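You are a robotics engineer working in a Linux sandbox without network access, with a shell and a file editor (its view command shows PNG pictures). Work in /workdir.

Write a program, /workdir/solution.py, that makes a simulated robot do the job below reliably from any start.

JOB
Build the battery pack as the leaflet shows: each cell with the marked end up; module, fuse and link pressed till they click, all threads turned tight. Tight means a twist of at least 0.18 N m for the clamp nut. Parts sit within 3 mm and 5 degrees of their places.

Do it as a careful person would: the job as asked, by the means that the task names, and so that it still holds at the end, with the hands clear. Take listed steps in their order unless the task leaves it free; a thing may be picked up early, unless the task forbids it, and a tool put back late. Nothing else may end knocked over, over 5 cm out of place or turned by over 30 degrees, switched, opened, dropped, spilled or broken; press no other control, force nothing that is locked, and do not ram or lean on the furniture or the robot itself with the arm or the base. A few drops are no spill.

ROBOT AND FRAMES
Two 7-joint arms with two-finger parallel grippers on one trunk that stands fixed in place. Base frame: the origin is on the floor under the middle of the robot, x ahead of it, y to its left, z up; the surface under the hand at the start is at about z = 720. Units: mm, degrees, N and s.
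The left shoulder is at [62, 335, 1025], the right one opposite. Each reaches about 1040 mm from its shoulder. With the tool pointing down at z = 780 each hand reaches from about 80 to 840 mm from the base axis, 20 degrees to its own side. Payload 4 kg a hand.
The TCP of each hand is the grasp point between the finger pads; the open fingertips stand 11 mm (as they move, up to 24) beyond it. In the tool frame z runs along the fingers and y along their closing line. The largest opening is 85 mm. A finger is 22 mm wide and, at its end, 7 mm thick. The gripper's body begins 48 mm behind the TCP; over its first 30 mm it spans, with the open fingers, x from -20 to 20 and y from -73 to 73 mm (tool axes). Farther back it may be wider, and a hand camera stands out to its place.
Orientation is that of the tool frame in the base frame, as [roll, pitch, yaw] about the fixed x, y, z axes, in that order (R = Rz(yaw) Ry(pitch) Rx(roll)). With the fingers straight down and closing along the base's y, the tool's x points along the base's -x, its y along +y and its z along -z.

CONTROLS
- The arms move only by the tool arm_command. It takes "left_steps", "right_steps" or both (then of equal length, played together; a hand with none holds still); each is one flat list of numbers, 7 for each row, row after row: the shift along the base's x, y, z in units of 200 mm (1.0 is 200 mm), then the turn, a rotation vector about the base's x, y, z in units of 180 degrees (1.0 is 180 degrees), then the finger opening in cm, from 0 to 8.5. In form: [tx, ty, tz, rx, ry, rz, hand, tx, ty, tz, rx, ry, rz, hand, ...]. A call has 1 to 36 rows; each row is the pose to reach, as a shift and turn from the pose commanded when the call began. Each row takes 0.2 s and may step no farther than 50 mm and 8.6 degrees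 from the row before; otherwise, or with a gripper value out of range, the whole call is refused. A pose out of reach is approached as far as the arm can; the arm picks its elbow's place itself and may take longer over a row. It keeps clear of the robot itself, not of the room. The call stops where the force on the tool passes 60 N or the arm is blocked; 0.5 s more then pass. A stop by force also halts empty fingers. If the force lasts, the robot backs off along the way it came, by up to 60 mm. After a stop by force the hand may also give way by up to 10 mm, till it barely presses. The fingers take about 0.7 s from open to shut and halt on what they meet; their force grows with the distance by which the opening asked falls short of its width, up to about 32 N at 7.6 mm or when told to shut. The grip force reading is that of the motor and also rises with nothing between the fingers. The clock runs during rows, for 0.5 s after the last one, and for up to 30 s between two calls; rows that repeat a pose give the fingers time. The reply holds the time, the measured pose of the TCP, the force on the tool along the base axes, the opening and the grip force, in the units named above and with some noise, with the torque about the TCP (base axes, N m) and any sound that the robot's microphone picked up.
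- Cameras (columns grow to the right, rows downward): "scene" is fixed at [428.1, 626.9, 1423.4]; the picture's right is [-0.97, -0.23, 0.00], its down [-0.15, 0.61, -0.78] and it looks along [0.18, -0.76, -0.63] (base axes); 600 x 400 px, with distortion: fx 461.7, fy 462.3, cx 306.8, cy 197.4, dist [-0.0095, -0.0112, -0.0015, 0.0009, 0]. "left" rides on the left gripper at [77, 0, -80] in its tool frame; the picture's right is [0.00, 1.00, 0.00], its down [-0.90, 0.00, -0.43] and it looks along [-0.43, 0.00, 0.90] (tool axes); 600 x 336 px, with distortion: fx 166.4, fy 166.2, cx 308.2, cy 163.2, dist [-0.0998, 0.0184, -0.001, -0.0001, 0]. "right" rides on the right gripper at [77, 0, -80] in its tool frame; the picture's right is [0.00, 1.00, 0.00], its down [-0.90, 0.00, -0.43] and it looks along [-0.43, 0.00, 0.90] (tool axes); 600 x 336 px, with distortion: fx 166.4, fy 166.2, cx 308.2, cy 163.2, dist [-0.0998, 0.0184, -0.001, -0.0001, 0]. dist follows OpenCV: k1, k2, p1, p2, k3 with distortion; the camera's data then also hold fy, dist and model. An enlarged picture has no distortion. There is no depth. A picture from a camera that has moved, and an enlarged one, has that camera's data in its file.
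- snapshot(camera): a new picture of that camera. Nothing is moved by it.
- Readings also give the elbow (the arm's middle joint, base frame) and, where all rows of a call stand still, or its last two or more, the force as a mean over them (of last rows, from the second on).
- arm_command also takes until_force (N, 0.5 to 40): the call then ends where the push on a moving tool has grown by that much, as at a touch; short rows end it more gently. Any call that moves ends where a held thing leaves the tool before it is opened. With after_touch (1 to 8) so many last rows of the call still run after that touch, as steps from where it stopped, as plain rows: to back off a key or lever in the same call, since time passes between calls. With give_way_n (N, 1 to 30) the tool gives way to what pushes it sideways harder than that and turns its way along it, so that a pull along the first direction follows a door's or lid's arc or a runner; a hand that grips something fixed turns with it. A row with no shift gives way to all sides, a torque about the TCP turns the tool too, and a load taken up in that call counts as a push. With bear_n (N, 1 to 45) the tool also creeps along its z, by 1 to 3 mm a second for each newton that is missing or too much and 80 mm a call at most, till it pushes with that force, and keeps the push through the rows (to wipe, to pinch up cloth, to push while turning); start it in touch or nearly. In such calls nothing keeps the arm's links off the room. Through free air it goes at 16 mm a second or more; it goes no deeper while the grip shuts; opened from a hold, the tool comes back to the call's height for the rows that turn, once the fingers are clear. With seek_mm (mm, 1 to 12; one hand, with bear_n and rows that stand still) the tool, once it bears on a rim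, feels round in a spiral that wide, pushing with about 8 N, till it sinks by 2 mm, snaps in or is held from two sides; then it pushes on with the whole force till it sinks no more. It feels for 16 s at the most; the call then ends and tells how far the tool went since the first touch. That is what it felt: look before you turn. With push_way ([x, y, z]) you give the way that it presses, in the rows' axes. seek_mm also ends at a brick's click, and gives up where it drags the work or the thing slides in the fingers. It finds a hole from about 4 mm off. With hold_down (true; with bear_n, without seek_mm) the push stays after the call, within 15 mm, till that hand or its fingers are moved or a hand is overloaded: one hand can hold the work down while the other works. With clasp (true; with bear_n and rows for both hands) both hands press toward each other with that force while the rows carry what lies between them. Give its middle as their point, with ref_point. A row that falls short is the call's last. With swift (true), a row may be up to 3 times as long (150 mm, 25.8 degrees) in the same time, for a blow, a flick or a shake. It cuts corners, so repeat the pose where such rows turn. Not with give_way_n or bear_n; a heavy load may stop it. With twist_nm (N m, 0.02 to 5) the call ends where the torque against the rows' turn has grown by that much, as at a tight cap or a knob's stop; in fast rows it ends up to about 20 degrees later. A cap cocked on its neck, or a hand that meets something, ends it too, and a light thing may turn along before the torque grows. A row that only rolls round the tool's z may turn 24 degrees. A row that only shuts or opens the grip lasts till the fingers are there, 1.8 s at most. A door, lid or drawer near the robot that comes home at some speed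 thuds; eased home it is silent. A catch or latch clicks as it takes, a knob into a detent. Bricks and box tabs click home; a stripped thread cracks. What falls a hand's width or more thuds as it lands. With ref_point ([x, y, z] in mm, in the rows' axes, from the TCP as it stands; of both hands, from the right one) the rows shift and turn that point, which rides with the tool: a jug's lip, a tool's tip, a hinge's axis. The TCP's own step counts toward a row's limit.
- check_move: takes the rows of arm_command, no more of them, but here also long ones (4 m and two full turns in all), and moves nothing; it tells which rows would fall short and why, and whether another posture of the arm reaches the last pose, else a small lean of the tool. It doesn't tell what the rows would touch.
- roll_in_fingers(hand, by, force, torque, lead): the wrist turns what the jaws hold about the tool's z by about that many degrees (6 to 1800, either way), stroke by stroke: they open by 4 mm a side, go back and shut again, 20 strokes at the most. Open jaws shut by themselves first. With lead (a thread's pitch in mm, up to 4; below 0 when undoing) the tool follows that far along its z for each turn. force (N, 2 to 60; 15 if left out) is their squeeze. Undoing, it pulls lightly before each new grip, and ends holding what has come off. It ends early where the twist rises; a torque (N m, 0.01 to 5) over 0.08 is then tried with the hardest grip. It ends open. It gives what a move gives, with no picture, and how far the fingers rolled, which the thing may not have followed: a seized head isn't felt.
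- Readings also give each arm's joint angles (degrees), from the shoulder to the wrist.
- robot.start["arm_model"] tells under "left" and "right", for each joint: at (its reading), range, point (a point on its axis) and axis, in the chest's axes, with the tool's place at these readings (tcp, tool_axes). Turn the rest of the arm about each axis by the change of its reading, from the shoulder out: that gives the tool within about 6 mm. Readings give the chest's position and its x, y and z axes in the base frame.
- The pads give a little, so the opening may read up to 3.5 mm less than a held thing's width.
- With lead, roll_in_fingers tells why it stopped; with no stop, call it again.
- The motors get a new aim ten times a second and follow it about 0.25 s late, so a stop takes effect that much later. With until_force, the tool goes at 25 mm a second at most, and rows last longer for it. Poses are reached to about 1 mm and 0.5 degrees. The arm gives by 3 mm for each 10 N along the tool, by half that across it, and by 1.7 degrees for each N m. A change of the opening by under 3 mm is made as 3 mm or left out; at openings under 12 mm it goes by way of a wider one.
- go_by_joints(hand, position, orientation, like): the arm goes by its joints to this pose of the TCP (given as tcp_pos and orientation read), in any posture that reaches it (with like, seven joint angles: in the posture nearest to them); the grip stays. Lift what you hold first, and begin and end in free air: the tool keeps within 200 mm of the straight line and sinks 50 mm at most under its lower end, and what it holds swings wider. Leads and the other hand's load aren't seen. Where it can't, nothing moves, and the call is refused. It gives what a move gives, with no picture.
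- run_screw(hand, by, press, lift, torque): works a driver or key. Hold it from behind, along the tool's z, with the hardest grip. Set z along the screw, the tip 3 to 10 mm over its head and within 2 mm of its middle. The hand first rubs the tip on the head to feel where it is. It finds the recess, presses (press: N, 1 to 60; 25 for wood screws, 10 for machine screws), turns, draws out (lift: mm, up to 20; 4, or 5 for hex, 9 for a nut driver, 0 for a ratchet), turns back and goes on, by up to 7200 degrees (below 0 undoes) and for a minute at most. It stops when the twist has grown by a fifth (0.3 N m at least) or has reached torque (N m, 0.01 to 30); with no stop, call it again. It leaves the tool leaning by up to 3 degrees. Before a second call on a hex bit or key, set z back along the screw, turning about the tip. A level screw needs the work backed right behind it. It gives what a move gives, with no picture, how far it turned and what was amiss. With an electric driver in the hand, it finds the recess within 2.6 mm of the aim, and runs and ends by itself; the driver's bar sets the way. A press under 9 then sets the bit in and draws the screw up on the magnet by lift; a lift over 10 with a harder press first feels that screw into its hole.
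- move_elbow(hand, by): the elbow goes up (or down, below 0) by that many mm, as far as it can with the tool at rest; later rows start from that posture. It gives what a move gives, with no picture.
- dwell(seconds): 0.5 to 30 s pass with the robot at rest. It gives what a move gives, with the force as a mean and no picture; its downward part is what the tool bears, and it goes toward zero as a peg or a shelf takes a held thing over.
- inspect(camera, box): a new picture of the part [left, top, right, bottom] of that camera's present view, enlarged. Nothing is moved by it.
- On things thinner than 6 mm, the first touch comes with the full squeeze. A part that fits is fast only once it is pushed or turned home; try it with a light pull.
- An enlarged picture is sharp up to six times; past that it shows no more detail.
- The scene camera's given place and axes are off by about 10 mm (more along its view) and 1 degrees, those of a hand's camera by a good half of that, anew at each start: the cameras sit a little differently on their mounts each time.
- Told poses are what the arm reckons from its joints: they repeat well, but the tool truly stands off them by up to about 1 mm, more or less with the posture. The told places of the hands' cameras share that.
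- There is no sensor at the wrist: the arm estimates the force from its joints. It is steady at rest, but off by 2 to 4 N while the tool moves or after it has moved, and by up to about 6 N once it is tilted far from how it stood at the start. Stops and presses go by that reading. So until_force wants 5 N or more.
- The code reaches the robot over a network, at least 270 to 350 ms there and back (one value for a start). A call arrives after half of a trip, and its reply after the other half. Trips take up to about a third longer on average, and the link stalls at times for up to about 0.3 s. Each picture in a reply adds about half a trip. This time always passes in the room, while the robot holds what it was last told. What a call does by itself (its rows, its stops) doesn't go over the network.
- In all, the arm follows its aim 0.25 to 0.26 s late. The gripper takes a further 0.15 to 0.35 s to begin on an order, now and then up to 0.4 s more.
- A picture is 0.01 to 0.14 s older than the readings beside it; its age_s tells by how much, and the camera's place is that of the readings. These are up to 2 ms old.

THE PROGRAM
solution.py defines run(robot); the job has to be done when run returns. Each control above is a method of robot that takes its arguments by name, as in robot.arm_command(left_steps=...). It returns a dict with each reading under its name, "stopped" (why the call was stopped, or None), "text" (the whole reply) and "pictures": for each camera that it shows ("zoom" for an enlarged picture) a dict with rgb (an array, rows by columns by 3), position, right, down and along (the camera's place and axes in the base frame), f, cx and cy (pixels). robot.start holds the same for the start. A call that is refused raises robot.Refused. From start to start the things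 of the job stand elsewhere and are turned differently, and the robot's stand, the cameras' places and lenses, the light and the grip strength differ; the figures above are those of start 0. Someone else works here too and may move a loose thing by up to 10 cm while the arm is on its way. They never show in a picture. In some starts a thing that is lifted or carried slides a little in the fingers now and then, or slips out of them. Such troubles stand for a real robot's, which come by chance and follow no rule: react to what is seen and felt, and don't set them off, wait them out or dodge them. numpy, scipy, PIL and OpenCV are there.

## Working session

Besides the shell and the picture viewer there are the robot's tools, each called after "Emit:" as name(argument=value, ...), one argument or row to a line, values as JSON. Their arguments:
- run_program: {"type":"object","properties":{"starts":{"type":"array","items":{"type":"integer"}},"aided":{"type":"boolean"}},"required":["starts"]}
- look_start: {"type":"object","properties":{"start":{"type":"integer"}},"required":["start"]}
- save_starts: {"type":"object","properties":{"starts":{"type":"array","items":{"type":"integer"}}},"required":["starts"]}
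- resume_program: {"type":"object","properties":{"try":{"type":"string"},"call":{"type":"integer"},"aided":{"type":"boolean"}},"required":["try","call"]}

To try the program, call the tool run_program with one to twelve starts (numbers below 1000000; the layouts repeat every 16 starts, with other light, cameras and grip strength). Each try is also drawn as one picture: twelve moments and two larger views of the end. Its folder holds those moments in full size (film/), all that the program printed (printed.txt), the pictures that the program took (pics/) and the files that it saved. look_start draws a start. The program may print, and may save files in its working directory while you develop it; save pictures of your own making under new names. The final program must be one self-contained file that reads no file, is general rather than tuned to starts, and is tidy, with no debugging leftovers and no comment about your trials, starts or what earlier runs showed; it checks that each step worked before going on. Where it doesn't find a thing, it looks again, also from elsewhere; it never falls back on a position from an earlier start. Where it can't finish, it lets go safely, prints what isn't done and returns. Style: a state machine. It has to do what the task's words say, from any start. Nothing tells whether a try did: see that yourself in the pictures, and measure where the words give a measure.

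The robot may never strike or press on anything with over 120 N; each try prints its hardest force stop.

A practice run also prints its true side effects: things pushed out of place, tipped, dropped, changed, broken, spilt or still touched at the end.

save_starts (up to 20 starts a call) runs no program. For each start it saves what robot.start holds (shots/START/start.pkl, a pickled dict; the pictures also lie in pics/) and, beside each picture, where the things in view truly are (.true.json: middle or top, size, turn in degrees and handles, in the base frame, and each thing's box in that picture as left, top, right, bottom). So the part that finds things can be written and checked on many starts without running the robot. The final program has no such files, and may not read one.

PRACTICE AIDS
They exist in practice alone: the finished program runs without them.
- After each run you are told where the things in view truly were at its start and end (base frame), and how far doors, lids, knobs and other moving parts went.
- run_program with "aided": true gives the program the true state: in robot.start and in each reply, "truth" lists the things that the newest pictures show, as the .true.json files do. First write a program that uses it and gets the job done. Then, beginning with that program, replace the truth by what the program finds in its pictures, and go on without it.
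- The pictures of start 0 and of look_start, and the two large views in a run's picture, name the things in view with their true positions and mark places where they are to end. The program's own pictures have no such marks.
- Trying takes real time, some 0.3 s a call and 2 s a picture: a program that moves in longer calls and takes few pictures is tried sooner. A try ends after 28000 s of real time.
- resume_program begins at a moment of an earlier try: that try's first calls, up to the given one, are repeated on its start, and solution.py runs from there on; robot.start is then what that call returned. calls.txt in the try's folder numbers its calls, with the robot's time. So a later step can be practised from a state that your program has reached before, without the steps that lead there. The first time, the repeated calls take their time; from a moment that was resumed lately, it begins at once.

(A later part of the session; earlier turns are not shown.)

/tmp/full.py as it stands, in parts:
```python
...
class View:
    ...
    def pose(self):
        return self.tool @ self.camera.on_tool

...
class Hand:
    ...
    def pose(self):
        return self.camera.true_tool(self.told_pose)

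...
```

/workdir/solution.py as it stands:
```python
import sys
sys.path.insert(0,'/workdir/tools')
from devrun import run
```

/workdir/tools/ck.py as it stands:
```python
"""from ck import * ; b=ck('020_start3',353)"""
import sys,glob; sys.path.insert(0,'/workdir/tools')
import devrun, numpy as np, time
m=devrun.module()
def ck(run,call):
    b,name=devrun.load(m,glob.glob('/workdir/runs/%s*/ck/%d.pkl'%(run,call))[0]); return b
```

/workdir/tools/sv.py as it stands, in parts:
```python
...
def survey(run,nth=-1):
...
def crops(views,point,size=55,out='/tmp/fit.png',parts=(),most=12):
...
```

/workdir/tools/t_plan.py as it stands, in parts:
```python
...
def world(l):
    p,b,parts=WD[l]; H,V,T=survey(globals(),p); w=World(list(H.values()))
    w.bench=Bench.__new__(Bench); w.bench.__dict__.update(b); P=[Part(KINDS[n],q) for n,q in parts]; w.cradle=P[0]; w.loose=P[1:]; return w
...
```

```bash
cd /workdir; sed -n 251,560p src/g_build.py
```

```text
            labels, tips = [], []
            for yaw, lean, ahead, height in LABEL_STATIONS[::2 if hand.calibrated else 1]:
                target = apply(world.cradle.pose, (-ahead, 0, 0))
                hand.travel(hand.viewpoint(target, yaw * hand.side, lean, height), CRUISE)
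                views.append(hand.look())
                if not hand.calibrated:
                    labels.append(hand.look(apply(world.cradle.pose, LABEL_CORNERS * [2, 1.1, 1])))
                    tips.append(hand.look(apply(hand.pose, ROUND_FINGERTIPS)))
            if labels:
                self.calibrate(hand, labels, tips)
            views += self.look_from(hand, BACK_STATIONS + OUTER_STATIONS * thorough)
        for view in views:
            view.refresh()
        world.take_stock(views, thorough)
        self.examined.clear()
        self.surveys += 1
        return self.choose

    def choose(self):
        world = self.world
        done = sum(seat.filled + seat.done for seat in world.seats)
        if done > self.done:
            self.done, self.setbacks, self.choices = done, 0, 0
        self.choices += 1
        seat = next((seat for seat in world.seats if not seat.done), None)
        if not seat or self.choices > MOST_CHOICES:
            return self.finish
        if seat.kind is NUT:
            seat = next((nut for nut in world.seats if nut.kind is NUT and not nut.filled), seat)
        self.seat = seat
        if seat.filled:
            return self.tighten if seat.kind is NUT else self.press_home
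        if all(part.kind is not seat.kind for part in world.loose):
            return self.check_seat
        unseen = [part for part in world.loose if part not in self.examined and not part.plain_to_see]
        self.subject = next((part for part in unseen if part.kind is seat.kind), None)
        if not self.subject and seat.kind is NUT and world.posts_too_far():
            self.subject = next(iter(unseen), None)
        if not self.subject:
            self.move, self.retries = seat.kind is NUT and world.cradle_move() or world.next_move(seat), 0
            self.subject = next((part for part in unseen if part is self.move.part), None)
        if self.subject:
            return self.examine
        return self.draw_cradle if self.move.part is world.cradle else self.drag if self.move.dragged else self.fetch

    def examine(self):
        part = self.subject
        views = self.close_views(part)
        for view in views:
            self.world.bench.carve(view)
        part.pose = settled(part.kind, self.confirm(part, views, part.pose, resting_play(part.kind, part.pose), 4))
        self.examined.add(part)
        return self.choose

    def fetch(self):
        """Hovers over the part, measures its place once more, and picks it up."""
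        pick, part = self.move.pick, self.move.part
        hand = pick.hand
        self.call_up(hand, pick.grip.width + PICK_STROKE)
        hand.travel(shifted(pick.tool, UP * HOVER), CRUISE)
        view = hand.look(np.vstack([part.points + shift for shift in grid([-14, 14], [-14, 14], [0])]))
        part.pose = self.confirm(part, [view], pick.pose, level_play(part.kind, pick.pose, 4, 6))
        step = step_between(pick.pose, part.pose)
        if norm(step[:3]) > 5 or norm(step[3:]) > 10:
            return self.choose
        tool = part.pose @ pick.grip.tool
        hand.move(shifted(tool, UP * 45))
        self.reach_for(hand, tool, part.kind.name)
        self.grasp(hand, pick.grip, part.pose)
        hand.move(shifted(hand.aim, UP * HOVER), 10)
        return self.hand_over if self.move.meeting else self.insert if self.move.seat else self.set_down

    def hand_over(self):
        giving, taking = self.move.meeting
        giver, taker = giving.hand, taking.hand
        giver.travel(giving.pose @ inv(self.held), CRUISE, self.load)
        self.check_hold()
        cell = giver.pose @ self.held @ inv(giving.pose) @ taking.pose
        away = cell[:3, 2] * np.sign(taking.grip.tool[2, 3])
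        taker.opening = taking.grip.width + 20
        taker.travel(shifted(cell @ taking.grip.tool, away * 110), CRUISE)
        try:
            taker.move(shifted(cell @ taking.grip.tool, away * 45))
            view = taker.look(apply(cell, CELL.corners * [3, 3, 1.3]))
            cell, share = fit_outline(CELL, [view], cell, [1, 1, 1, 0.3, 0.3, 0.05], cell[:3, :3])
            if share < 0.15:
                raise Setback("the cell is not in the giving hand")
            taker.move(shifted(cell @ taking.grip.tool, away * 35))
            if taker.feel(cell @ taking.grip.tool):
                raise Setback("the taking hand met something")
            self.grasp(taker, taking.grip, cell)
            giver.set_opening(giving.grip.width + 20)
        finally:
            idle = self.other(self.hand)
            idle.move(shifted(idle.aim, away * (110 if idle is taker else -110)), 20)
            self.park(idle)
        return self.insert

    def set_down(self):
        hand, move = self.hand, self.move
        hand.travel(self.above(move.place.tool), CRUISE, self.load)
        self.check_hold()
        tool = move.place.pose @ inv(self.held)
        hand.move(shifted(tool, UP * 40), 20)
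        hand.feel(shifted(tool, -UP * 1.5), force=6)
        if hand.pose[2, 3] > tool[2, 3] + 2.5 + 0.5 * self.retries and self.retries < 5:
            hand.shunned.append(move.place.tool)
            raise Setback(f"the {move.part.kind.name} came down on something")
        move.part.pose = move.place.pose
        self.let_go(PICK_STROKE)
        return self.recover if move.retreat else self.choose

    def drag(self):
        """Draws a part that cannot be gripped where it lies to where it can."""
        move, hand = self.move, self.move.pick.hand
        shift = (move.place.pose - move.pick.pose)[:3, 3]
        self.call_up(hand, 0)
        self.set_fingertips(move.pick)
        hand.bear(7, [hand.aim] * 4 + hand.line(hand.aim, shifted(hand.aim, shift), 3))
        hand.ease()
        hand.lift(HOVER)
        return self.unfold

    def draw_cradle(self):
        """Takes the cradle by its fuse socket and draws it over the mat."""
        move, cradle = self.move, self.world.cradle
        hand, grip = move.pick.hand, move.pick.grip
        self.call_up(hand, grip.width + PICK_STROKE)
        self.sight_cradle(hand, shifted(move.pick.tool, UP * 130))
        tool = cradle.pose @ grip.tool
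        hand.travel(shifted(tool, UP * 90), CRUISE)
        hand.move(shifted(tool, UP * 45), 20)
        self.reach_for(hand, tool, "socket", 2)
        self.grasp(hand, grip, cradle.pose)
        stuck = hand.feel(shifted(hand.aim, (move.place.pose - cradle.pose)[:3, 3] * [1, 1, 0]), force=20)
        cradle.pose = hand.pose @ self.held
        self.let_go(PICK_STROKE)
        self.sight_cradle(hand, shifted(hand.aim, UP * 70))
        if stuck:
            raise Setback("the cradle ran into something")
        return self.choose

    def insert(self):
        """Measures cradle and held part from just beside the seat, and lowers the part till it touches."""
        hand, seat = self.hand, self.move.seat
        self.sight_cradle(hand, self.above(self.goal))
        self.check_hold()
        within = self.world.spin_for(self.move, self.held)
        if within is not None:
            self.move.within = within
        elif norm(step_between(self.held, inv(self.move.place.grip.tool))) > 4:
            self.retries += 2
            raise Setback(f"the {seat.name} has slid too far in the fingers")
        tool = self.goal
        hand.travel(hand.within_reach(self.above(tool), LONGEST_REACH), CRUISE - 8, self.load)
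        hand.move(shifted(tool, UP * max(seat.rim + 12, min(self.height, 55))), 20)
        hand.clicked = False
        if not hand.feel(shifted(tool, UP * (seat.rim + 2.5))):
            hand.feel(shifted(tool, -UP * 2), force=8, shift=1.5)
        if not self.holding or self.height > seat.rim + 4:
            hand.shunned.append(tool)
            raise Setback(f"the {seat.name} met something over its seat")
        return self.work_in

    def work_in(self):
        """Rocks the part under a light push, and feels round for the way in if that is not enough."""
        hand, cradle, seat = self.hand, self.world.cradle, self.move.seat
        mouth = max(seat.mouth, self.height - (seat.rim - seat.mouth) - 0.7)
        self.settle()
        if self.height > mouth and not hand.clicked:
            hand.bear(9, [hand.aim] * 2, slant=0, seek_mm=4 if seat.kind is CELL or seat.kind.long else 2.5)
            cradle.pose = shifted(cradle.pose, 0.8 * (hand.pose - self.goal)[:3, 3] * [1, 1, 0])
            self.settle()
        hand.ease()
        if not hand.clicked and not (-3.8 if seat.kind is NUT else -6) < self.height < mouth:
            hand.shunned.append(self.goal)
            raise Setback(f"the {seat.name} stopped {self.height:.1f} mm over its seat")
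        return self.screw_on if seat.kind is NUT else self.press if seat.kind in PUSH_FITS else self.release

    def screw_on(self):
        """Runs a nut down to just above the strip; run further, it would lever up the other end."""
        self.held = None
        self.roll(self.hand, self.move.seat, 4.3 * 360, torque=0.06)
        return self.release

    def tighten(self):
        """One hand holds the cradle down while the other turns its nut tight."""
        world = self.world
        hand = next(hand for hand in self.hands if not world.nut_of(hand).fast)
        holder, seat = self.other(hand), world.nut_of(hand)
        self.call_up(hand, GRIPS[NUT][0].width + PICK_STROKE)
        turning = Planner(self.hands, NUT, world.bench.wood).places(world.pose_of(seat), hand.side)
        if not turning:
            raise Setback(f"the {seat.name} is out of reach")
        within = inv(world.cradle.pose) @ turning[0].tool
        self.sight_cradle(hand, hand.within_reach(shifted(turning[0].tool, UP * 50)))
        tool = world.cradle.pose @ within
        hand.travel(hand.within_reach(shifted(tool, UP * 30), LONGEST_REACH), CRUISE - 8)
        self.set_fingertips(world.fingertip_hold([holder], apply(world.cradle.pose, (-22, 106 * holder.side, 0))))
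        holder.bear(20, [holder.aim] * 8, hold_down=True)
        self.reach_for(hand, tool, seat.name, 2)
        rolled, seat.fast = self.roll(hand, seat, 5 * 360, torque=0.3)
        hand.lift(30)
        holder.ease()
        holder.lift(HOVER)
        if not seat.fast:
            raise Setback(f"the {seat.name} does not get tight")
        if rolled > 150:
            world.nut_of(holder).fast = False
        return self.choose

    def press(self):
        """Presses the held part into its socket; a leaning hand, which turns under load, only sets it firmly."""
        hand, seat = self.hand, self.move.seat
        hand.press((12, 18) if abs(self.move.place.grip.lean) > 30 else (12, 17, 22, 27, 32), self.goal, self.foot)
        if not hand.clicked:
            self.check_hold()
            if angle((hand.pose @ self.held)[:3, 2], UP) > 7:
                raise Setback(f"the {seat.name} has turned in the fingers")
        return self.release

    def release(self):
        hand, seat, part = self.hand, self.move.seat, self.move.part
        part.pose = hand.pose @ (inv(self.move.place.grip.tool) if self.held is None else self.held)
        self.let_go(RELEASE_STROKE if seat.kind is not NUT else PICK_STROKE)
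        self.world.loose.remove(part)
        seat.fast = seat.kind in PUSH_FITS and hand.clicked
        view = hand.look(apply(part.pose, part.kind.corners * ([2, 1.1, 2] if part.kind.long else [2, 2, 1.2])))
        seat.filled = stands_at(part.kind, [view], part.pose) or seat.fast or seat.kind is CELL
        return self.choose if seat.filled else self.check_seat

    def check_seat(self):
        """Looks closely at the seat: its part is in it, lies askew on it and counts as loose, or is gone."""
        seat = self.seat
        part = Part(seat.kind, shifted(self.world.pose_of(seat), UP * min(seat.mouth / 2, 2)))
        views = self.close_views(part)
        seat.filled = stands_at(part.kind, views, part.pose)
        if not seat.filled:
            seat.run_down = 0.0
            lean = 2 if part.kind.long else 8
            part.pose, share = fit_outline(part.kind, views, part.pose, [3, 3, 5, lean, 8, lean / 2], reach=4)
            if share < 0.45:
                raise Setback(f"the {seat.name} is not in its seat")
            self.world.loose.append(part)
            self.examined.add(part)
        return self.choose

    def press_home(self):
        """Presses on the top of a part with shut fingers till it clicks, or has twice been felt to be home."""
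        world, seat = self.world, self.seat
        hold = world.fingertip_hold(self.hands, Part(seat.kind, world.pose_of(seat)).top)
        hand = hold.hand
        self.call_up(hand, 0)
        self.sight_cradle(hand, shifted(hold.tool, UP * 110))
        hold = world.fingertip_hold([hand], Part(seat.kind, world.pose_of(seat)).top)
        hand.clicked = False
        self.set_fingertips(hold, seat.rim)
        hand.press((20, 32, 45), hand.pose, hand.pose @ frame(z=tip_length(0)))
        seat.felt_home += hand.pose[2, 3] < hold.tool[2, 3] + 1.5
        hand.lift(HOVER)
        seat.fast = hand.clicked or seat.felt_home > 1
        if not seat.fast:
            hand.shunned.append(hold.tool)
        return self.choose if seat.fast else self.check_seat

    def recover(self):
        """Lifts the hands clear. A part still held is tried once more or put down; then the robot looks round."""
        if not self.holding:
            self.held = None
        for hand in self.hands:
            hand.ease()
            if hand.aim[2, 3] < CRUISE + 30:
                hand.lift(CRUISE + 40 - hand.aim[2, 3])
        if self.holding:
            self.retries += 1
            receiver = self.hand is self.move.place.hand
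            if self.retries < 3 and self.move.seat:
                return self.insert if receiver else self.hand_over
            move = self.world.move_back(self.move.part, self.move.place if receiver else self.move.pick)
            self.move = move or Move(self.move.part, self.move.pick, self.move.pick, 0)
            self.move.retreat = True
            return self.set_down
        for hand in self.hands:
            hand.back_off()
        return self.unfold

    def finish(self):
        """Clears the hands; a part still held is first lowered till it stands on something."""
        if self.holding:
            self.hand.feel(shifted(self.hand.aim, UP * (TABLE - self.hand.aim[2, 3])), force=6)
            self.let_go(PICK_STROKE)
        for hand in self.hands:
            self.park(hand)
        return None


def run(robot):
    Builder(robot).run()
```

```bash
cd /workdir; cat tools/devrun.py; cat tools/opt.sh; cat tools/sv.py; ls runs | tail -20; grep -n "drag\|STOCK\|loose" runs/044_start437/log.txt | head -60 | cut -c1-220
```

```text
"""Dev harness: logs calls, views and fits; checkpoints the Builder at each state; resumes."""
import sys,os,pickle,types,time,re,json,traceback
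sys.path.insert(0,'/workdir/tools')
from dev import source
import numpy as np
np.set_printoptions(precision=2,suppress=True,linewidth=200)
def module(text=None):
    m=types.ModuleType('cur'); sys.modules['cur']=m; text=text or source(); exec(compile(text,'cur.py','exec'),m.__dict__); return m
def shared(m):
    d={('kind',k.name):k for k in m.GRIPS}
    d.update({('grip',k.name,i):g for k in m.GRIPS for i,g in enumerate(m.GRIPS[k])}); return d
def dump(m,obj,path,robot=None):
    ids={id(v):k for k,v in shared(m).items()}
    if robot is not None: ids[id(robot)]=('robot',)
    class P(pickle.Pickler):
        def persistent_id(s,o): return ids.get(id(o))
    with open(path,'wb') as f: P(f,4).dump(obj)
def load(m,path,robot=None):
    m.Camera.offset=np.eye(4)
    d=shared(m); d[('robot',)]=robot
    class U(pickle.Unpickler):
        def persistent_load(s,k): return d.get(tuple(k))
    return U(open(path,'rb')).load()
class Proxy:
    def __init__(s,r,log,n=0): s.r,s.log,s.n=r,log,n; s.start=r.start; s.Refused=r.Refused; s.truth=r.start.get('truth'); s.t=0
    def note(s,h,rep): return ''
    def __getattr__(s,name):
        def call(**k):
            s.n+=1
            try: rep=getattr(s.r,name)(**k)
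            except s.r.Refused as e: s.log('  #%d %s REFUSED %s'%(s.n,name,e)); raise
            s.t=rep.get('time_s',s.t)
            if rep.get('truth'): s.truth=rep['truth']
            if name in('inspect','check_move'):
                if 'fall short' in rep['text']: s.log('  #%d check: %s'%(s.n,rep['text'][:200].replace('\n',' ')))
                return rep
            h=k.get('hand') or ('left' if 'left_steps' in k else 'right')
            o={a:b for a,b in k.items() if not a.endswith('steps') and a not in('hand','like','orientation','push_way')}
            if 'bear_n' in o and len(k.get(h+'_steps',[]))==19*7: o={'rock':8}
            extra=[l for l in rep['text'].split('\n') if not re.match(r'(time_s|left_|right_|chest)',l) and l.strip() and 'joints allow' not in l]
            s.log('  #%d t%.0f %s %s%s p%s w%.1f F%s %s %s'%(s.n,s.t,h[0],'' if name=='arm_command' else name,o or '',np.array(rep[h+'_tcp_pos']),rep[h+'_width'],np.array(rep[h+'_force']).round().astype(int),s.note(h,rep),' | '.join(extra)[:400]))
            if name=='roll_in_fingers' or 'heard' in rep['text'] or 'leaves' in rep['text'] or 'left the' in rep['text']:
                s.n+=1; T=s.r.snapshot(camera='scene').get('truth') or []
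                s.log('    tq',rep[h+'_wrist_torque'],[(t['name'].split()[-1],[int(c) for c in t['centre']],t['tilt'] if t['name']!='pack cradle' else t['yaw']) for t in T if (t['name']!='pack cell' and t['centre'][2]>738) or (t['name']=='pack cell' and t['tilt'] not in (0,180,1,179))])
            rep.pop('pictures',None); return rep
        return call
def run(robot):
    text=source(); open('cur.py','w').write(text); m=module(text); F=open('log.txt','w')
    def log(*a): print(*a,file=F,flush=True)
    opt=json.load(open('/workdir/tools/opt.json')); os.makedirs('ck',exist_ok=True); os.makedirs('fits',exist_ok=True)
    px=Proxy(robot,log,opt.get('call',0))
    if opt.get('resume'):
        b,name=load(m,'/workdir/runs/%s/ck/%d.pkl'%(opt['resume'],opt['call']),px)
        name=opt.get('as',name)
        for old,new in zip(b.world.seats,m.leaflet()):
            if not(old.filled and old.kind is m.NUT): old.pose=new.pose
            old.rim,old.side,old.mouth=new.rim,new.side,new.mouth; old.__dict__.setdefault('fast',False); old.__dict__.setdefault('run_down',0.0)
        st=px.start; px.start=pickle.load(open('/workdir/shots/3/start.pkl','rb')); fresh=m.Builder(px); px.start=st
        for h_ in b.hands:
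            if 'label_height' in h_.__dict__:
                h_.camera.rise=732-h_.__dict__.pop('label_height'); h_.aim[2,3]+=h_.camera.rise; h_.calibrated=True
        for o_,n_ in [(b,fresh),(b.world,fresh.world)]+list(zip(b.hands,fresh.hands)):
            for k_,v_ in n_.__dict__.items(): o_.__dict__.setdefault(k_,v_)
        w_=b.world.bench; w_.wood=w_.wood[m.cKDTree(b.world.cradle.points[:,:2]).query(w_.wood[:,:2])[0]>4]
    else: b,name=m.Builder(px),'unfold'
    m.LOG,m.PX=log,px
    def truth(*names):
        px.n+=1; T=robot.snapshot(camera='scene').get('truth') or []
        log('    TRUTH',[(t['name'].split()[-1],t['centre'],t['yaw'],t['tilt']) for t in T if t['name'].split()[-1] in names])
    m.TRUTH=truth
    if opt.get('patch'): exec(open('/workdir/tools/'+opt['patch']).read(),m.__dict__)
    def note(h,rep):
        hand=b.hands[h=='right']; pose=hand.camera.true_tool(m.frame(*rep[h+'_tcp_pos'],*rep[h+'_orientation'])); mv=b.move
        f=sys._getframe(); out=''; st=None
        while f:
            if f.f_code.co_name=='follow' and 'part' in f.f_locals: out+='e%s'%np.array2string(m.step_between(f.f_locals['part'][-1],pose)[:3],precision=1)
            if f.f_code.co_name in('insert','work_in','press','press_home','release') and 'hand' in f.f_locals: st=f
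            f=f.f_back
        if st and st.f_code.co_name=='press_home' and 'hold' in st.f_locals: out+=' over %.1f'%(pose[2,3]-st.f_locals['hold'].tool[2,3])
        elif st and mv.seat and hand is b.hand and b.held is not None:
            d=m.step_between(mv.within,m.inv(b.world.cradle.pose)@pose@b.held)
            if d[2]<40: out+=' S%s%.1fdeg,y%.1f'%(np.array2string(d[:3],precision=1),np.linalg.norm(d[3:5]),d[5])
        return out
    px.note=note
    def wrapfit(fn):
        f=getattr(m,fn)
        def g(kind,views,guess,play,*a,**k):
            r=f(kind,views,guess,play,*a,**k)
            if len(views)<=3 and not(fn=='fit_outline' and sys._getframe(1).f_code.co_name=='fit_part'):
                g.n+=1; tag='%d_%s%d'%(px.n,fn[4],g.n); who=sys._getframe(1).f_code.co_name
                ax=a[0] if a and fn=='fit_outline' else np.eye(3); st=m.step_between(guess,r[0]); st=np.r_[st[:3]@ax,st[3:]@ax]
                c=m.apply(r[0],(kind.corners.min(0)+kind.corners.max(0))/2); tr=[t for t in px.truth or [] if t['name'].endswith(kind.name.split()[-1])]
                t=min(tr,key=lambda t:np.linalg.norm(t['centre']-c)) if tr else None
                log('  fit',tag,who,kind.name,'step',st,np.array(r[1:]),'err %s tilt %.1f/%s'%(c-t['centre'],m.angle(r[0][:3,2],m.UP),t['tilt']) if t else '')
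                for v in views: v.__dict__.pop('colours',None) if False else None
                dump(m,dict(kind=kind,views=[{k_:x for k_,x in v.__dict__.items() if k_!='colours'} for v in views],guess=guess,play=play,a=a,k=k,r=r,truth=t,who=who),'fits/%s.pkl'%tag)
            return r
        g.n=0; setattr(m,fn,g)
    wrapfit('fit_outline'); wrapfit('fit_part')
    sl=m.sight_label
    def sight(view,near):
        r=sl(view,near); log('  label',None if r is None else (len(r[1]),m.step_between(near,r[0])[[0,1,2,5]]))
        if r is None or len(r[1])<7: dump(m,dict(view={k_:x for k_,x in view.__dict__.items() if k_!='colours'},near=near),'fits/%d_label.pkl'%px.n)
        return r
    m.sight_label=sight
    def desc(h): return '%s%+d/%d:%.1f'%(h.hand.name[0],h.grip.lean,(m.swing_and_twist(h.tool)[1]+180)%360-180,h.cost)
    def hook(state):
        nm=state.__name__; mv=b.move
        log('%s #%d t%.0f'%(nm.upper(),px.n,px.t),*(['%s>%s'%(mv.part.kind.name,mv.seat.name if mv.seat else mv.place.pose[:2,3]),mv.part.pose[:3,3],desc(mv.pick),desc(mv.place)] if nm in('fetch','draw_cradle') else []))
        if nm in('choose','insert','hand_over','carry','peel','recover','tighten','press','press_home','screw_on') and not os.path.exists('ck/%d.pkl'%px.n): dump(m,(b,nm),'ck/%d.pkl'%px.n,px)
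        if b.setbacks>opt.get('setbacks',6): return False
        if nm=='choose' and sum(s.filled for s in b.world.seats)>=opt.get('stop',99): return False
        return True
    def pr(*a):
        log('PRINT',*a); print(*a); e=sys.exc_info()[1]
        if isinstance(e,(ValueError,IndexError)): log(traceback.format_exc()); b.setbacks=99
        if e: log('  truth',[(t['name'].split()[-1],[int(c) for c in t['centre']],t['tilt']) for t in px.truth or []])
    m.print=pr
    states=[n for n in vars(m.Builder) if n in m.STATES] if hasattr(m,'STATES') else opt['states']
    for n in states:
        def mk(f):
            def w(self):
                if sys._getframe(1).f_code.co_name=='run' and not hook(f): return None
                return f(self)
            w.__name__=f.__name__; return w
        setattr(m.Builder,n,mk(getattr(m.Builder,n)))
    if name!='unfold':
        uf=m.Builder.unfold
        def first(self): m.Builder.unfold=uf; return getattr(self,name)
        m.Builder.unfold=first
    try: b.run()
    except Exception: log(traceback.format_exc()); print(traceback.format_exc()[-600:])
    log('END t%.0f'%px.t,[s.name for s in b.world.seats if not s.filled])
#!/bin/bash
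# usage: opt.sh [stop N] [resume RUN CALL]; also installs the dev solution.py
python3 - "$@" <<'P'
import sys,json,re
a=sys.argv[1:]; o={}
if 'stop' in a: o['stop']=int(a[a.index('stop')+1])
if 'patch' in a: o['patch']=a[a.index('patch')+1]
if 'setbacks' in a: o['setbacks']=int(a[a.index('setbacks')+1])
if 'as' in a: o['as']=a[a.index('as')+1]
if 'resume' in a: o['resume']=a[a.index('resume')+1]; o['call']=int(a[a.index('resume')+2])
s=open('/workdir/src/g_build.py').read(); o['states']=re.findall(r'    def (\w+)\(self\)',s[s.index('# -- states'):])
json.dump(o,open('/workdir/tools/opt.json','w'))
open('/workdir/solution.py','w').write("import sys\nsys.path.insert(0,'/workdir/tools')\nfrom devrun import run\n")
P
"""survey(RUN, nth) -> (builder after it, views); reconstructs the wide views of a survey from pics"""
import re,json,os
from ck import *
from PIL import Image
def survey(run,nth=-1):
    d=glob.glob('/workdir/runs/%s*'%run)[0]; L=open(d+'/log.txt').read().split('\n')
    marks=[(l.split()[0],int(re.search(r'#(\d+)',l)[1])) for l in L if re.match(r'[A-Z_]+ #',l)]
    spans=[(a[1],b[1]) for a,b in zip(marks,marks[1:]) if a[0]=='SURVEY' and b[0]=='CHOOSE']; lo,hi=spans[nth]
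    hand={int(x[1]):x[2] for x in (re.match(r'  #(\d+) t\d+ ([lr])',l) for l in L) if x}
    calls=[int(l.split()[0]) for l in open(d+'/calls.txt') if l.split()[-1]=='inspect']
    pics=sorted(glob.glob(d+'/pics/*_zoom.json'),key=lambda f:int(os.path.basename(f).split('_')[0]))
    b=devrun.load(m,d+'/ck/%d.pkl'%hi)[0]; views=[]
    for c,f in zip(calls,pics):
        if lo<c<=hi:
            p=json.load(open(f))
            if p['f']>230: continue
            p['rgb']=np.array(Image.open(f[:-4]+'png').convert('RGB')); h=hand[max(k for k in hand if k<c)]
            views.append(m.View(p,b.hands[h=='r'].camera,85))
    return b,views
def crops(views,point,size=55,out='/tmp/fit.png',parts=(),most=12):
    import cv2
    T=[]
    for v in sorted(views,key=lambda v:np.linalg.norm(v.pose[:3,3]-point)):
        if v.shows(np.array([point],float))[0] and len(T)<most:
            c=v.project(np.array(point,float)); s=size*v.f/((point-v.pose[:3,3])@v.pose[:3,2]); k=110/s
            im=cv2.warpAffine(v.rgb,np.array([[k,0,110-k*c[0]],[0,k,110-k*c[1]]]),(220,220),flags=cv2.INTER_CUBIC)
            for p in parts:
                for so in p.kind.solids[:3]:
                    cv2.polylines(im,[cv2.convexHull(((v.project(m.apply(p.pose,so.corners))-c)*k+110).astype(np.int32))],True,(255,0,255),1)
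            T.append(im)
    T+=[np.zeros((220,220,3),np.uint8)]*(-len(T)%6)
    return np.vstack([np.hstack(T[i:i+6]) for i in range(0,len(T),6)])
def top(centre,half,clouds,polys=(),px=440):
    """top view (x up, y left): clouds=[(points,colour or None for height)], polys=[points]"""
    import cv2
    im=np.full((px,px,3),255,np.uint8); k=px/2/half
    f=lambda p:np.c_[px/2-k*(p[:,1]-centre[1]),px/2-k*(p[:,0]-centre[0])].astype(np.int32)
    for pts,col in clouds:
        pts=pts[np.abs(pts[:,:2]-centre[:2]).max(1)<half]; pts=pts[np.argsort(pts[:,2])]
        for q,z in zip(f(pts),pts[:,2]): cv2.circle(im,tuple(map(int,q)),2,col or tuple(map(int,cv2.applyColorMap(np.uint8([[np.clip((z-720)*5,0,255)]]),cv2.COLORMAP_JET)[0,0,::-1])),-1)
    for p in polys: cv2.polylines(im,[cv2.convexHull(f(p))],True,(0,0,0),1)
    return im
041_start443
041_start444
041_start445
041_start447
042_start449
042_start450
042_start451
042_start452
042_start453
042_start455
042_start457
042_start459
042_start460
042_start461
042_start462
042_start463
043_start460
044_start437
045_start455
046_start452
353:PRINT Setback in drag: the fingertips did not come down where they should
```

```bash
cd /workdir; grep -n "^DRAG\|^FETCH\|examine\|PRINT" runs/044_start437/log.txt | cut -c1-200 | head -70; awk '/^DRAG/{c++} c>=1&&c<=3' runs/044_start437/log.txt | grep -A9 "^DRAG" | cut -c1-220
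```

```text
8:DRAG #350 t608
50:DRAG #434 t768
92:DRAG #518 t928
134:PRINT Setback in choose: no way was found to hold the cell
178:PRINT Setback in choose: no way was found to hold the cell
223:DRAG #769 t1394
265:DRAG #853 t1555
307:DRAG #937 t1716
349:DRAG #1021 t1887
353:PRINT Setback in drag: the fingertips did not come down where they should
398:DRAG #1109 t2051
440:DRAG #1193 t2216
482:DRAG #1277 t2381
524:DRAG #1361 t2545
566:DRAG #1445 t2705
608:DRAG #1529 t2870
650:DRAG #1613 t3030
692:DRAG #1697 t3190
734:DRAG #1781 t3350
776:DRAG #1865 t3510
818:DRAG #1949 t3670
860:DRAG #2033 t3829
902:DRAG #2117 t3989
944:DRAG #2201 t4149
987:DRAG #2287 t4315
1035:FETCH #2379 t4495 clamp>[543.   132.78] [635.15 -98.45 732.54] r+15/90:0.1 r+15/90:0.0
1052:DRAG #2393 t4525
1096:FETCH #2480 t4700 cell>cell 8 (minus up) [651.89  28.83 728.48] r+25/0:0.1 r+25/-91:3.7
1120:PRINT Not done: clamp, contact strip, right nut, left nut, guard module, fuse, link
DRAG #350 t608
  #352 t617 l  p[800.1 235.9 823.7] w0.0 F[ 2  0 -3] e[0.1 0.  0. ] 
  #353 t619 l  p[799.9 235.6 778.2] w0.0 F[ 2  0 -1] e[-0.1 -0.3 -0.5] 
  #354 t621 l {'until_force': 8} p[801.4 236.  764. ] w0.0 F[ 1 -1  2] e[1.4 0.1 4.3] 
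  #355 t625 l {'bear_n': 7} p[769.2 212.7 746. ] w0.0 F[ 3 -1 -1] e[ -6.1   1.6 -13.7] 
  #356 t626 l  p[769.1 212.7 746. ] w0.0 F[ 3 -1  1] e[-0.1  0.   0. ] 
  #357 t628 l  p[768.1 213.4 804.2] w0.0 F[ 2 -1 -3] e[-1.1  0.7 -1.8] 
UNFOLD #357 t628
  #358 t632 l go_by_joints{'position': [480, 330, 1040]} p[ 480.   330.  1040.3] w0.0 F[ 1  0 -2]  
  #359 t634 r go_by_joints{'position': [480, -330, 1040]} p[ 480.1 -329.1 1040.4] w85.1 F[ 1 -1  0]  
--
DRAG #434 t768
  #436 t776 l  p[801.3 194.1 824.7] w0.0 F[ 2 -1 -2] e[-0.3 -0.1 -0.3] 
  #437 t778 l  p[801.5 194.  780. ] w0.0 F[ 1 -2 -2] e[-0.1 -0.2 -0. ] 
  #438 t780 l {'until_force': 8} p[802.6 194.2 763.9] w0.0 F[ 1 -2  0] e[1.  0.  2.9] 
  #439 t784 l {'bear_n': 7} p[770.8 173.4 746.1] w0.0 F[4 1 4] e[ -6.    4.  -14.9] 
  #440 t785 l  p[770.5 173.4 746.1] w0.0 F[ 2 -1  1] e[-0.3  0.   0. ] 
  #441 t787 l  p[769.8 174.1 802.8] w0.0 F[ 2 -1 -2] e[-1.   0.7 -3.3] 
UNFOLD #441 t787
  #442 t790 l go_by_joints{'position': [480, 330, 1040]} p[ 479.7  329.6 1039.8] w0.0 F[ 1 -1 -2]  
  #443 t793 r go_by_joints{'position': [480, -330, 1040]} p[ 480.2 -329.9 1040.3] w85.1 F[ 1 -2  0]  
--
DRAG #518 t928
  #520 t936 l  p[806.9 219.5 824.2] w0.0 F[ 3 -2 -1] e[-0.5  0.2  0.1] 
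  #521 t938 l  p[807.5 219.4 778.7] w0.0 F[ 1 -1 -1] e[ 0.1  0.1 -0.4] 
  #522 t941 l {'until_force': 8} p[808.  219.3 763.9] w0.0 F[ 0 -1  3] e[0.6 0.  3.8] 
  #523 t945 l {'bear_n': 7} p[771.6 202.5 747.4] w0.0 F[ 2 -2 -2] e[ -5.5   0.7 -12.7] 
  #524 t946 l  p[771.1 202.3 747. ] w0.0 F[ 2 -1 -1] e[-0.5 -0.2 -0.4] 
  #525 t948 l  p[771.4 202.8 807.4] w0.0 F[ 2  0 -4] e[-0.2  0.3  0. ] 
UNFOLD #525 t948
  #526 t951 l go_by_joints{'position': [480, 330, 1040]} p[ 479.7  329.6 1040.2] w0.0 F[ 1 -1 -2]  
  #527 t954 r go_by_joints{'position': [480, -330, 1040]} p[ 479.7 -329.5 1040. ] w85.1 F[2 0 1]  
```

```bash
cd /workdir; cat > /tmp/a.py <<'E'
from sv import *
import cv2
b,views=survey('044_start437',0)
p=[q for q in b.world.loose if q.kind is m.CELL]
for q in p: print(q.pose[:3,3],q.pose[:3,2])
print(b.world.bench.pose,b.world.bench.half)
q=p[0]
im=crops(views,q.pose[:3,3],110,parts=[q])
cv2.imwrite('/tmp/fit.png',im[...,::-1])
for c in (350,434,518,769,853,937,1021,1109,1193,1277,1361):
    try:
        b=ck('044_start437',c); b=b[0] if isinstance(b,tuple) else b
        print(c,[(x.pose[:3,3].round(),x.pose[:3,2].round(2)) for x in b.world.loose if x.kind is m.CELL])
    except Exception as e: print(c,e)
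E
tools/py /tmp/a.py; ls runs/044_start437/ck | sort -n | tr '\n' ' '; ls runs/044_start437 runs/044_start437/film
```

```text
[804.07 224.59 728.87] [ 0.  1. -0.]
[[  1.   0.   0. 658.]
 [  0.   1.   0. -98.]
 [  0.   0.   1. 720.]
 [  0.   0.   0.   1.]] [140. 360.]
350 [(array([803., 238., 729.]), array([-0.04,  1.  , -0.  ]))]
434 [(array([804., 223., 730.]), array([ 0.01,  1.  , -0.02]))]
518 [(array([810., 221., 729.]), array([ 0.02,  1.  , -0.01]))]
769 [(array([810., 205., 729.]), array([0.02, 1.  , 0.  ]))]
853 [(array([806., 197., 729.]), array([-0.12,  0.99,  0.04]))]
937 [(array([807., 186., 729.]), array([0.1 , 0.99, 0.01]))]
1021 [(array([802., 171., 730.]), array([0.09, 1.  , 0.  ]))]
1109 [(array([791.,  80., 729.]), array([0.33, 0.94, 0.  ]))]
1193 [(array([773.,  53., 729.]), array([0.32, 0.95, 0.04]))]
1277 [(array([774.,  83., 730.]), array([0.31, 0.95, 0.04]))]
1361 [(array([773.,  61., 729.]), array([0.54, 0.84, 0.  ]))]
342.pkl 350.pkl 426.pkl 434.pkl 510.pkl 518.pkl 594.pkl 602.pkl 677.pkl 685.pkl 761.pkl 769.pkl 845.pkl 853.pkl 929.pkl 937.pkl 1013.pkl 1021.pkl 1025.pkl 1101.pkl 1109.pkl 1185.pkl 1193.pkl 1269.pkl 1277.pkl 1353.pkl 1361.pkl 1437.pkl 1445.pkl 1521.pkl 1529.pkl 1605.pkl 1613.pkl 1689.pkl 1697.pkl 1773.pkl 1781.pkl 1857.pkl 1865.pkl 1941.pkl 1949.pkl 2025.pkl 2033.pkl 2109.pkl 2117.pkl 2193.pkl 2201.pkl 2279.pkl 2287.pkl 2363.pkl 2371.pkl 2379.pkl 2393.pkl 2472.pkl 2480.pkl 2489.pkl 2503.pkl runs/044_start437:
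calls.txt
ck
cur.py
film
film.png
fits
log.txt
pics
printed.txt
solution.py

runs/044_start437/film:
00_0s.png
01_71s.png
02_230s.png
03_448s.png
04_794s.png
05_1088s.png
06_1709s.png
07_2336s.png
08_2877s.png
09_3359s.png
10_4134s.png
11_4746s.png
```

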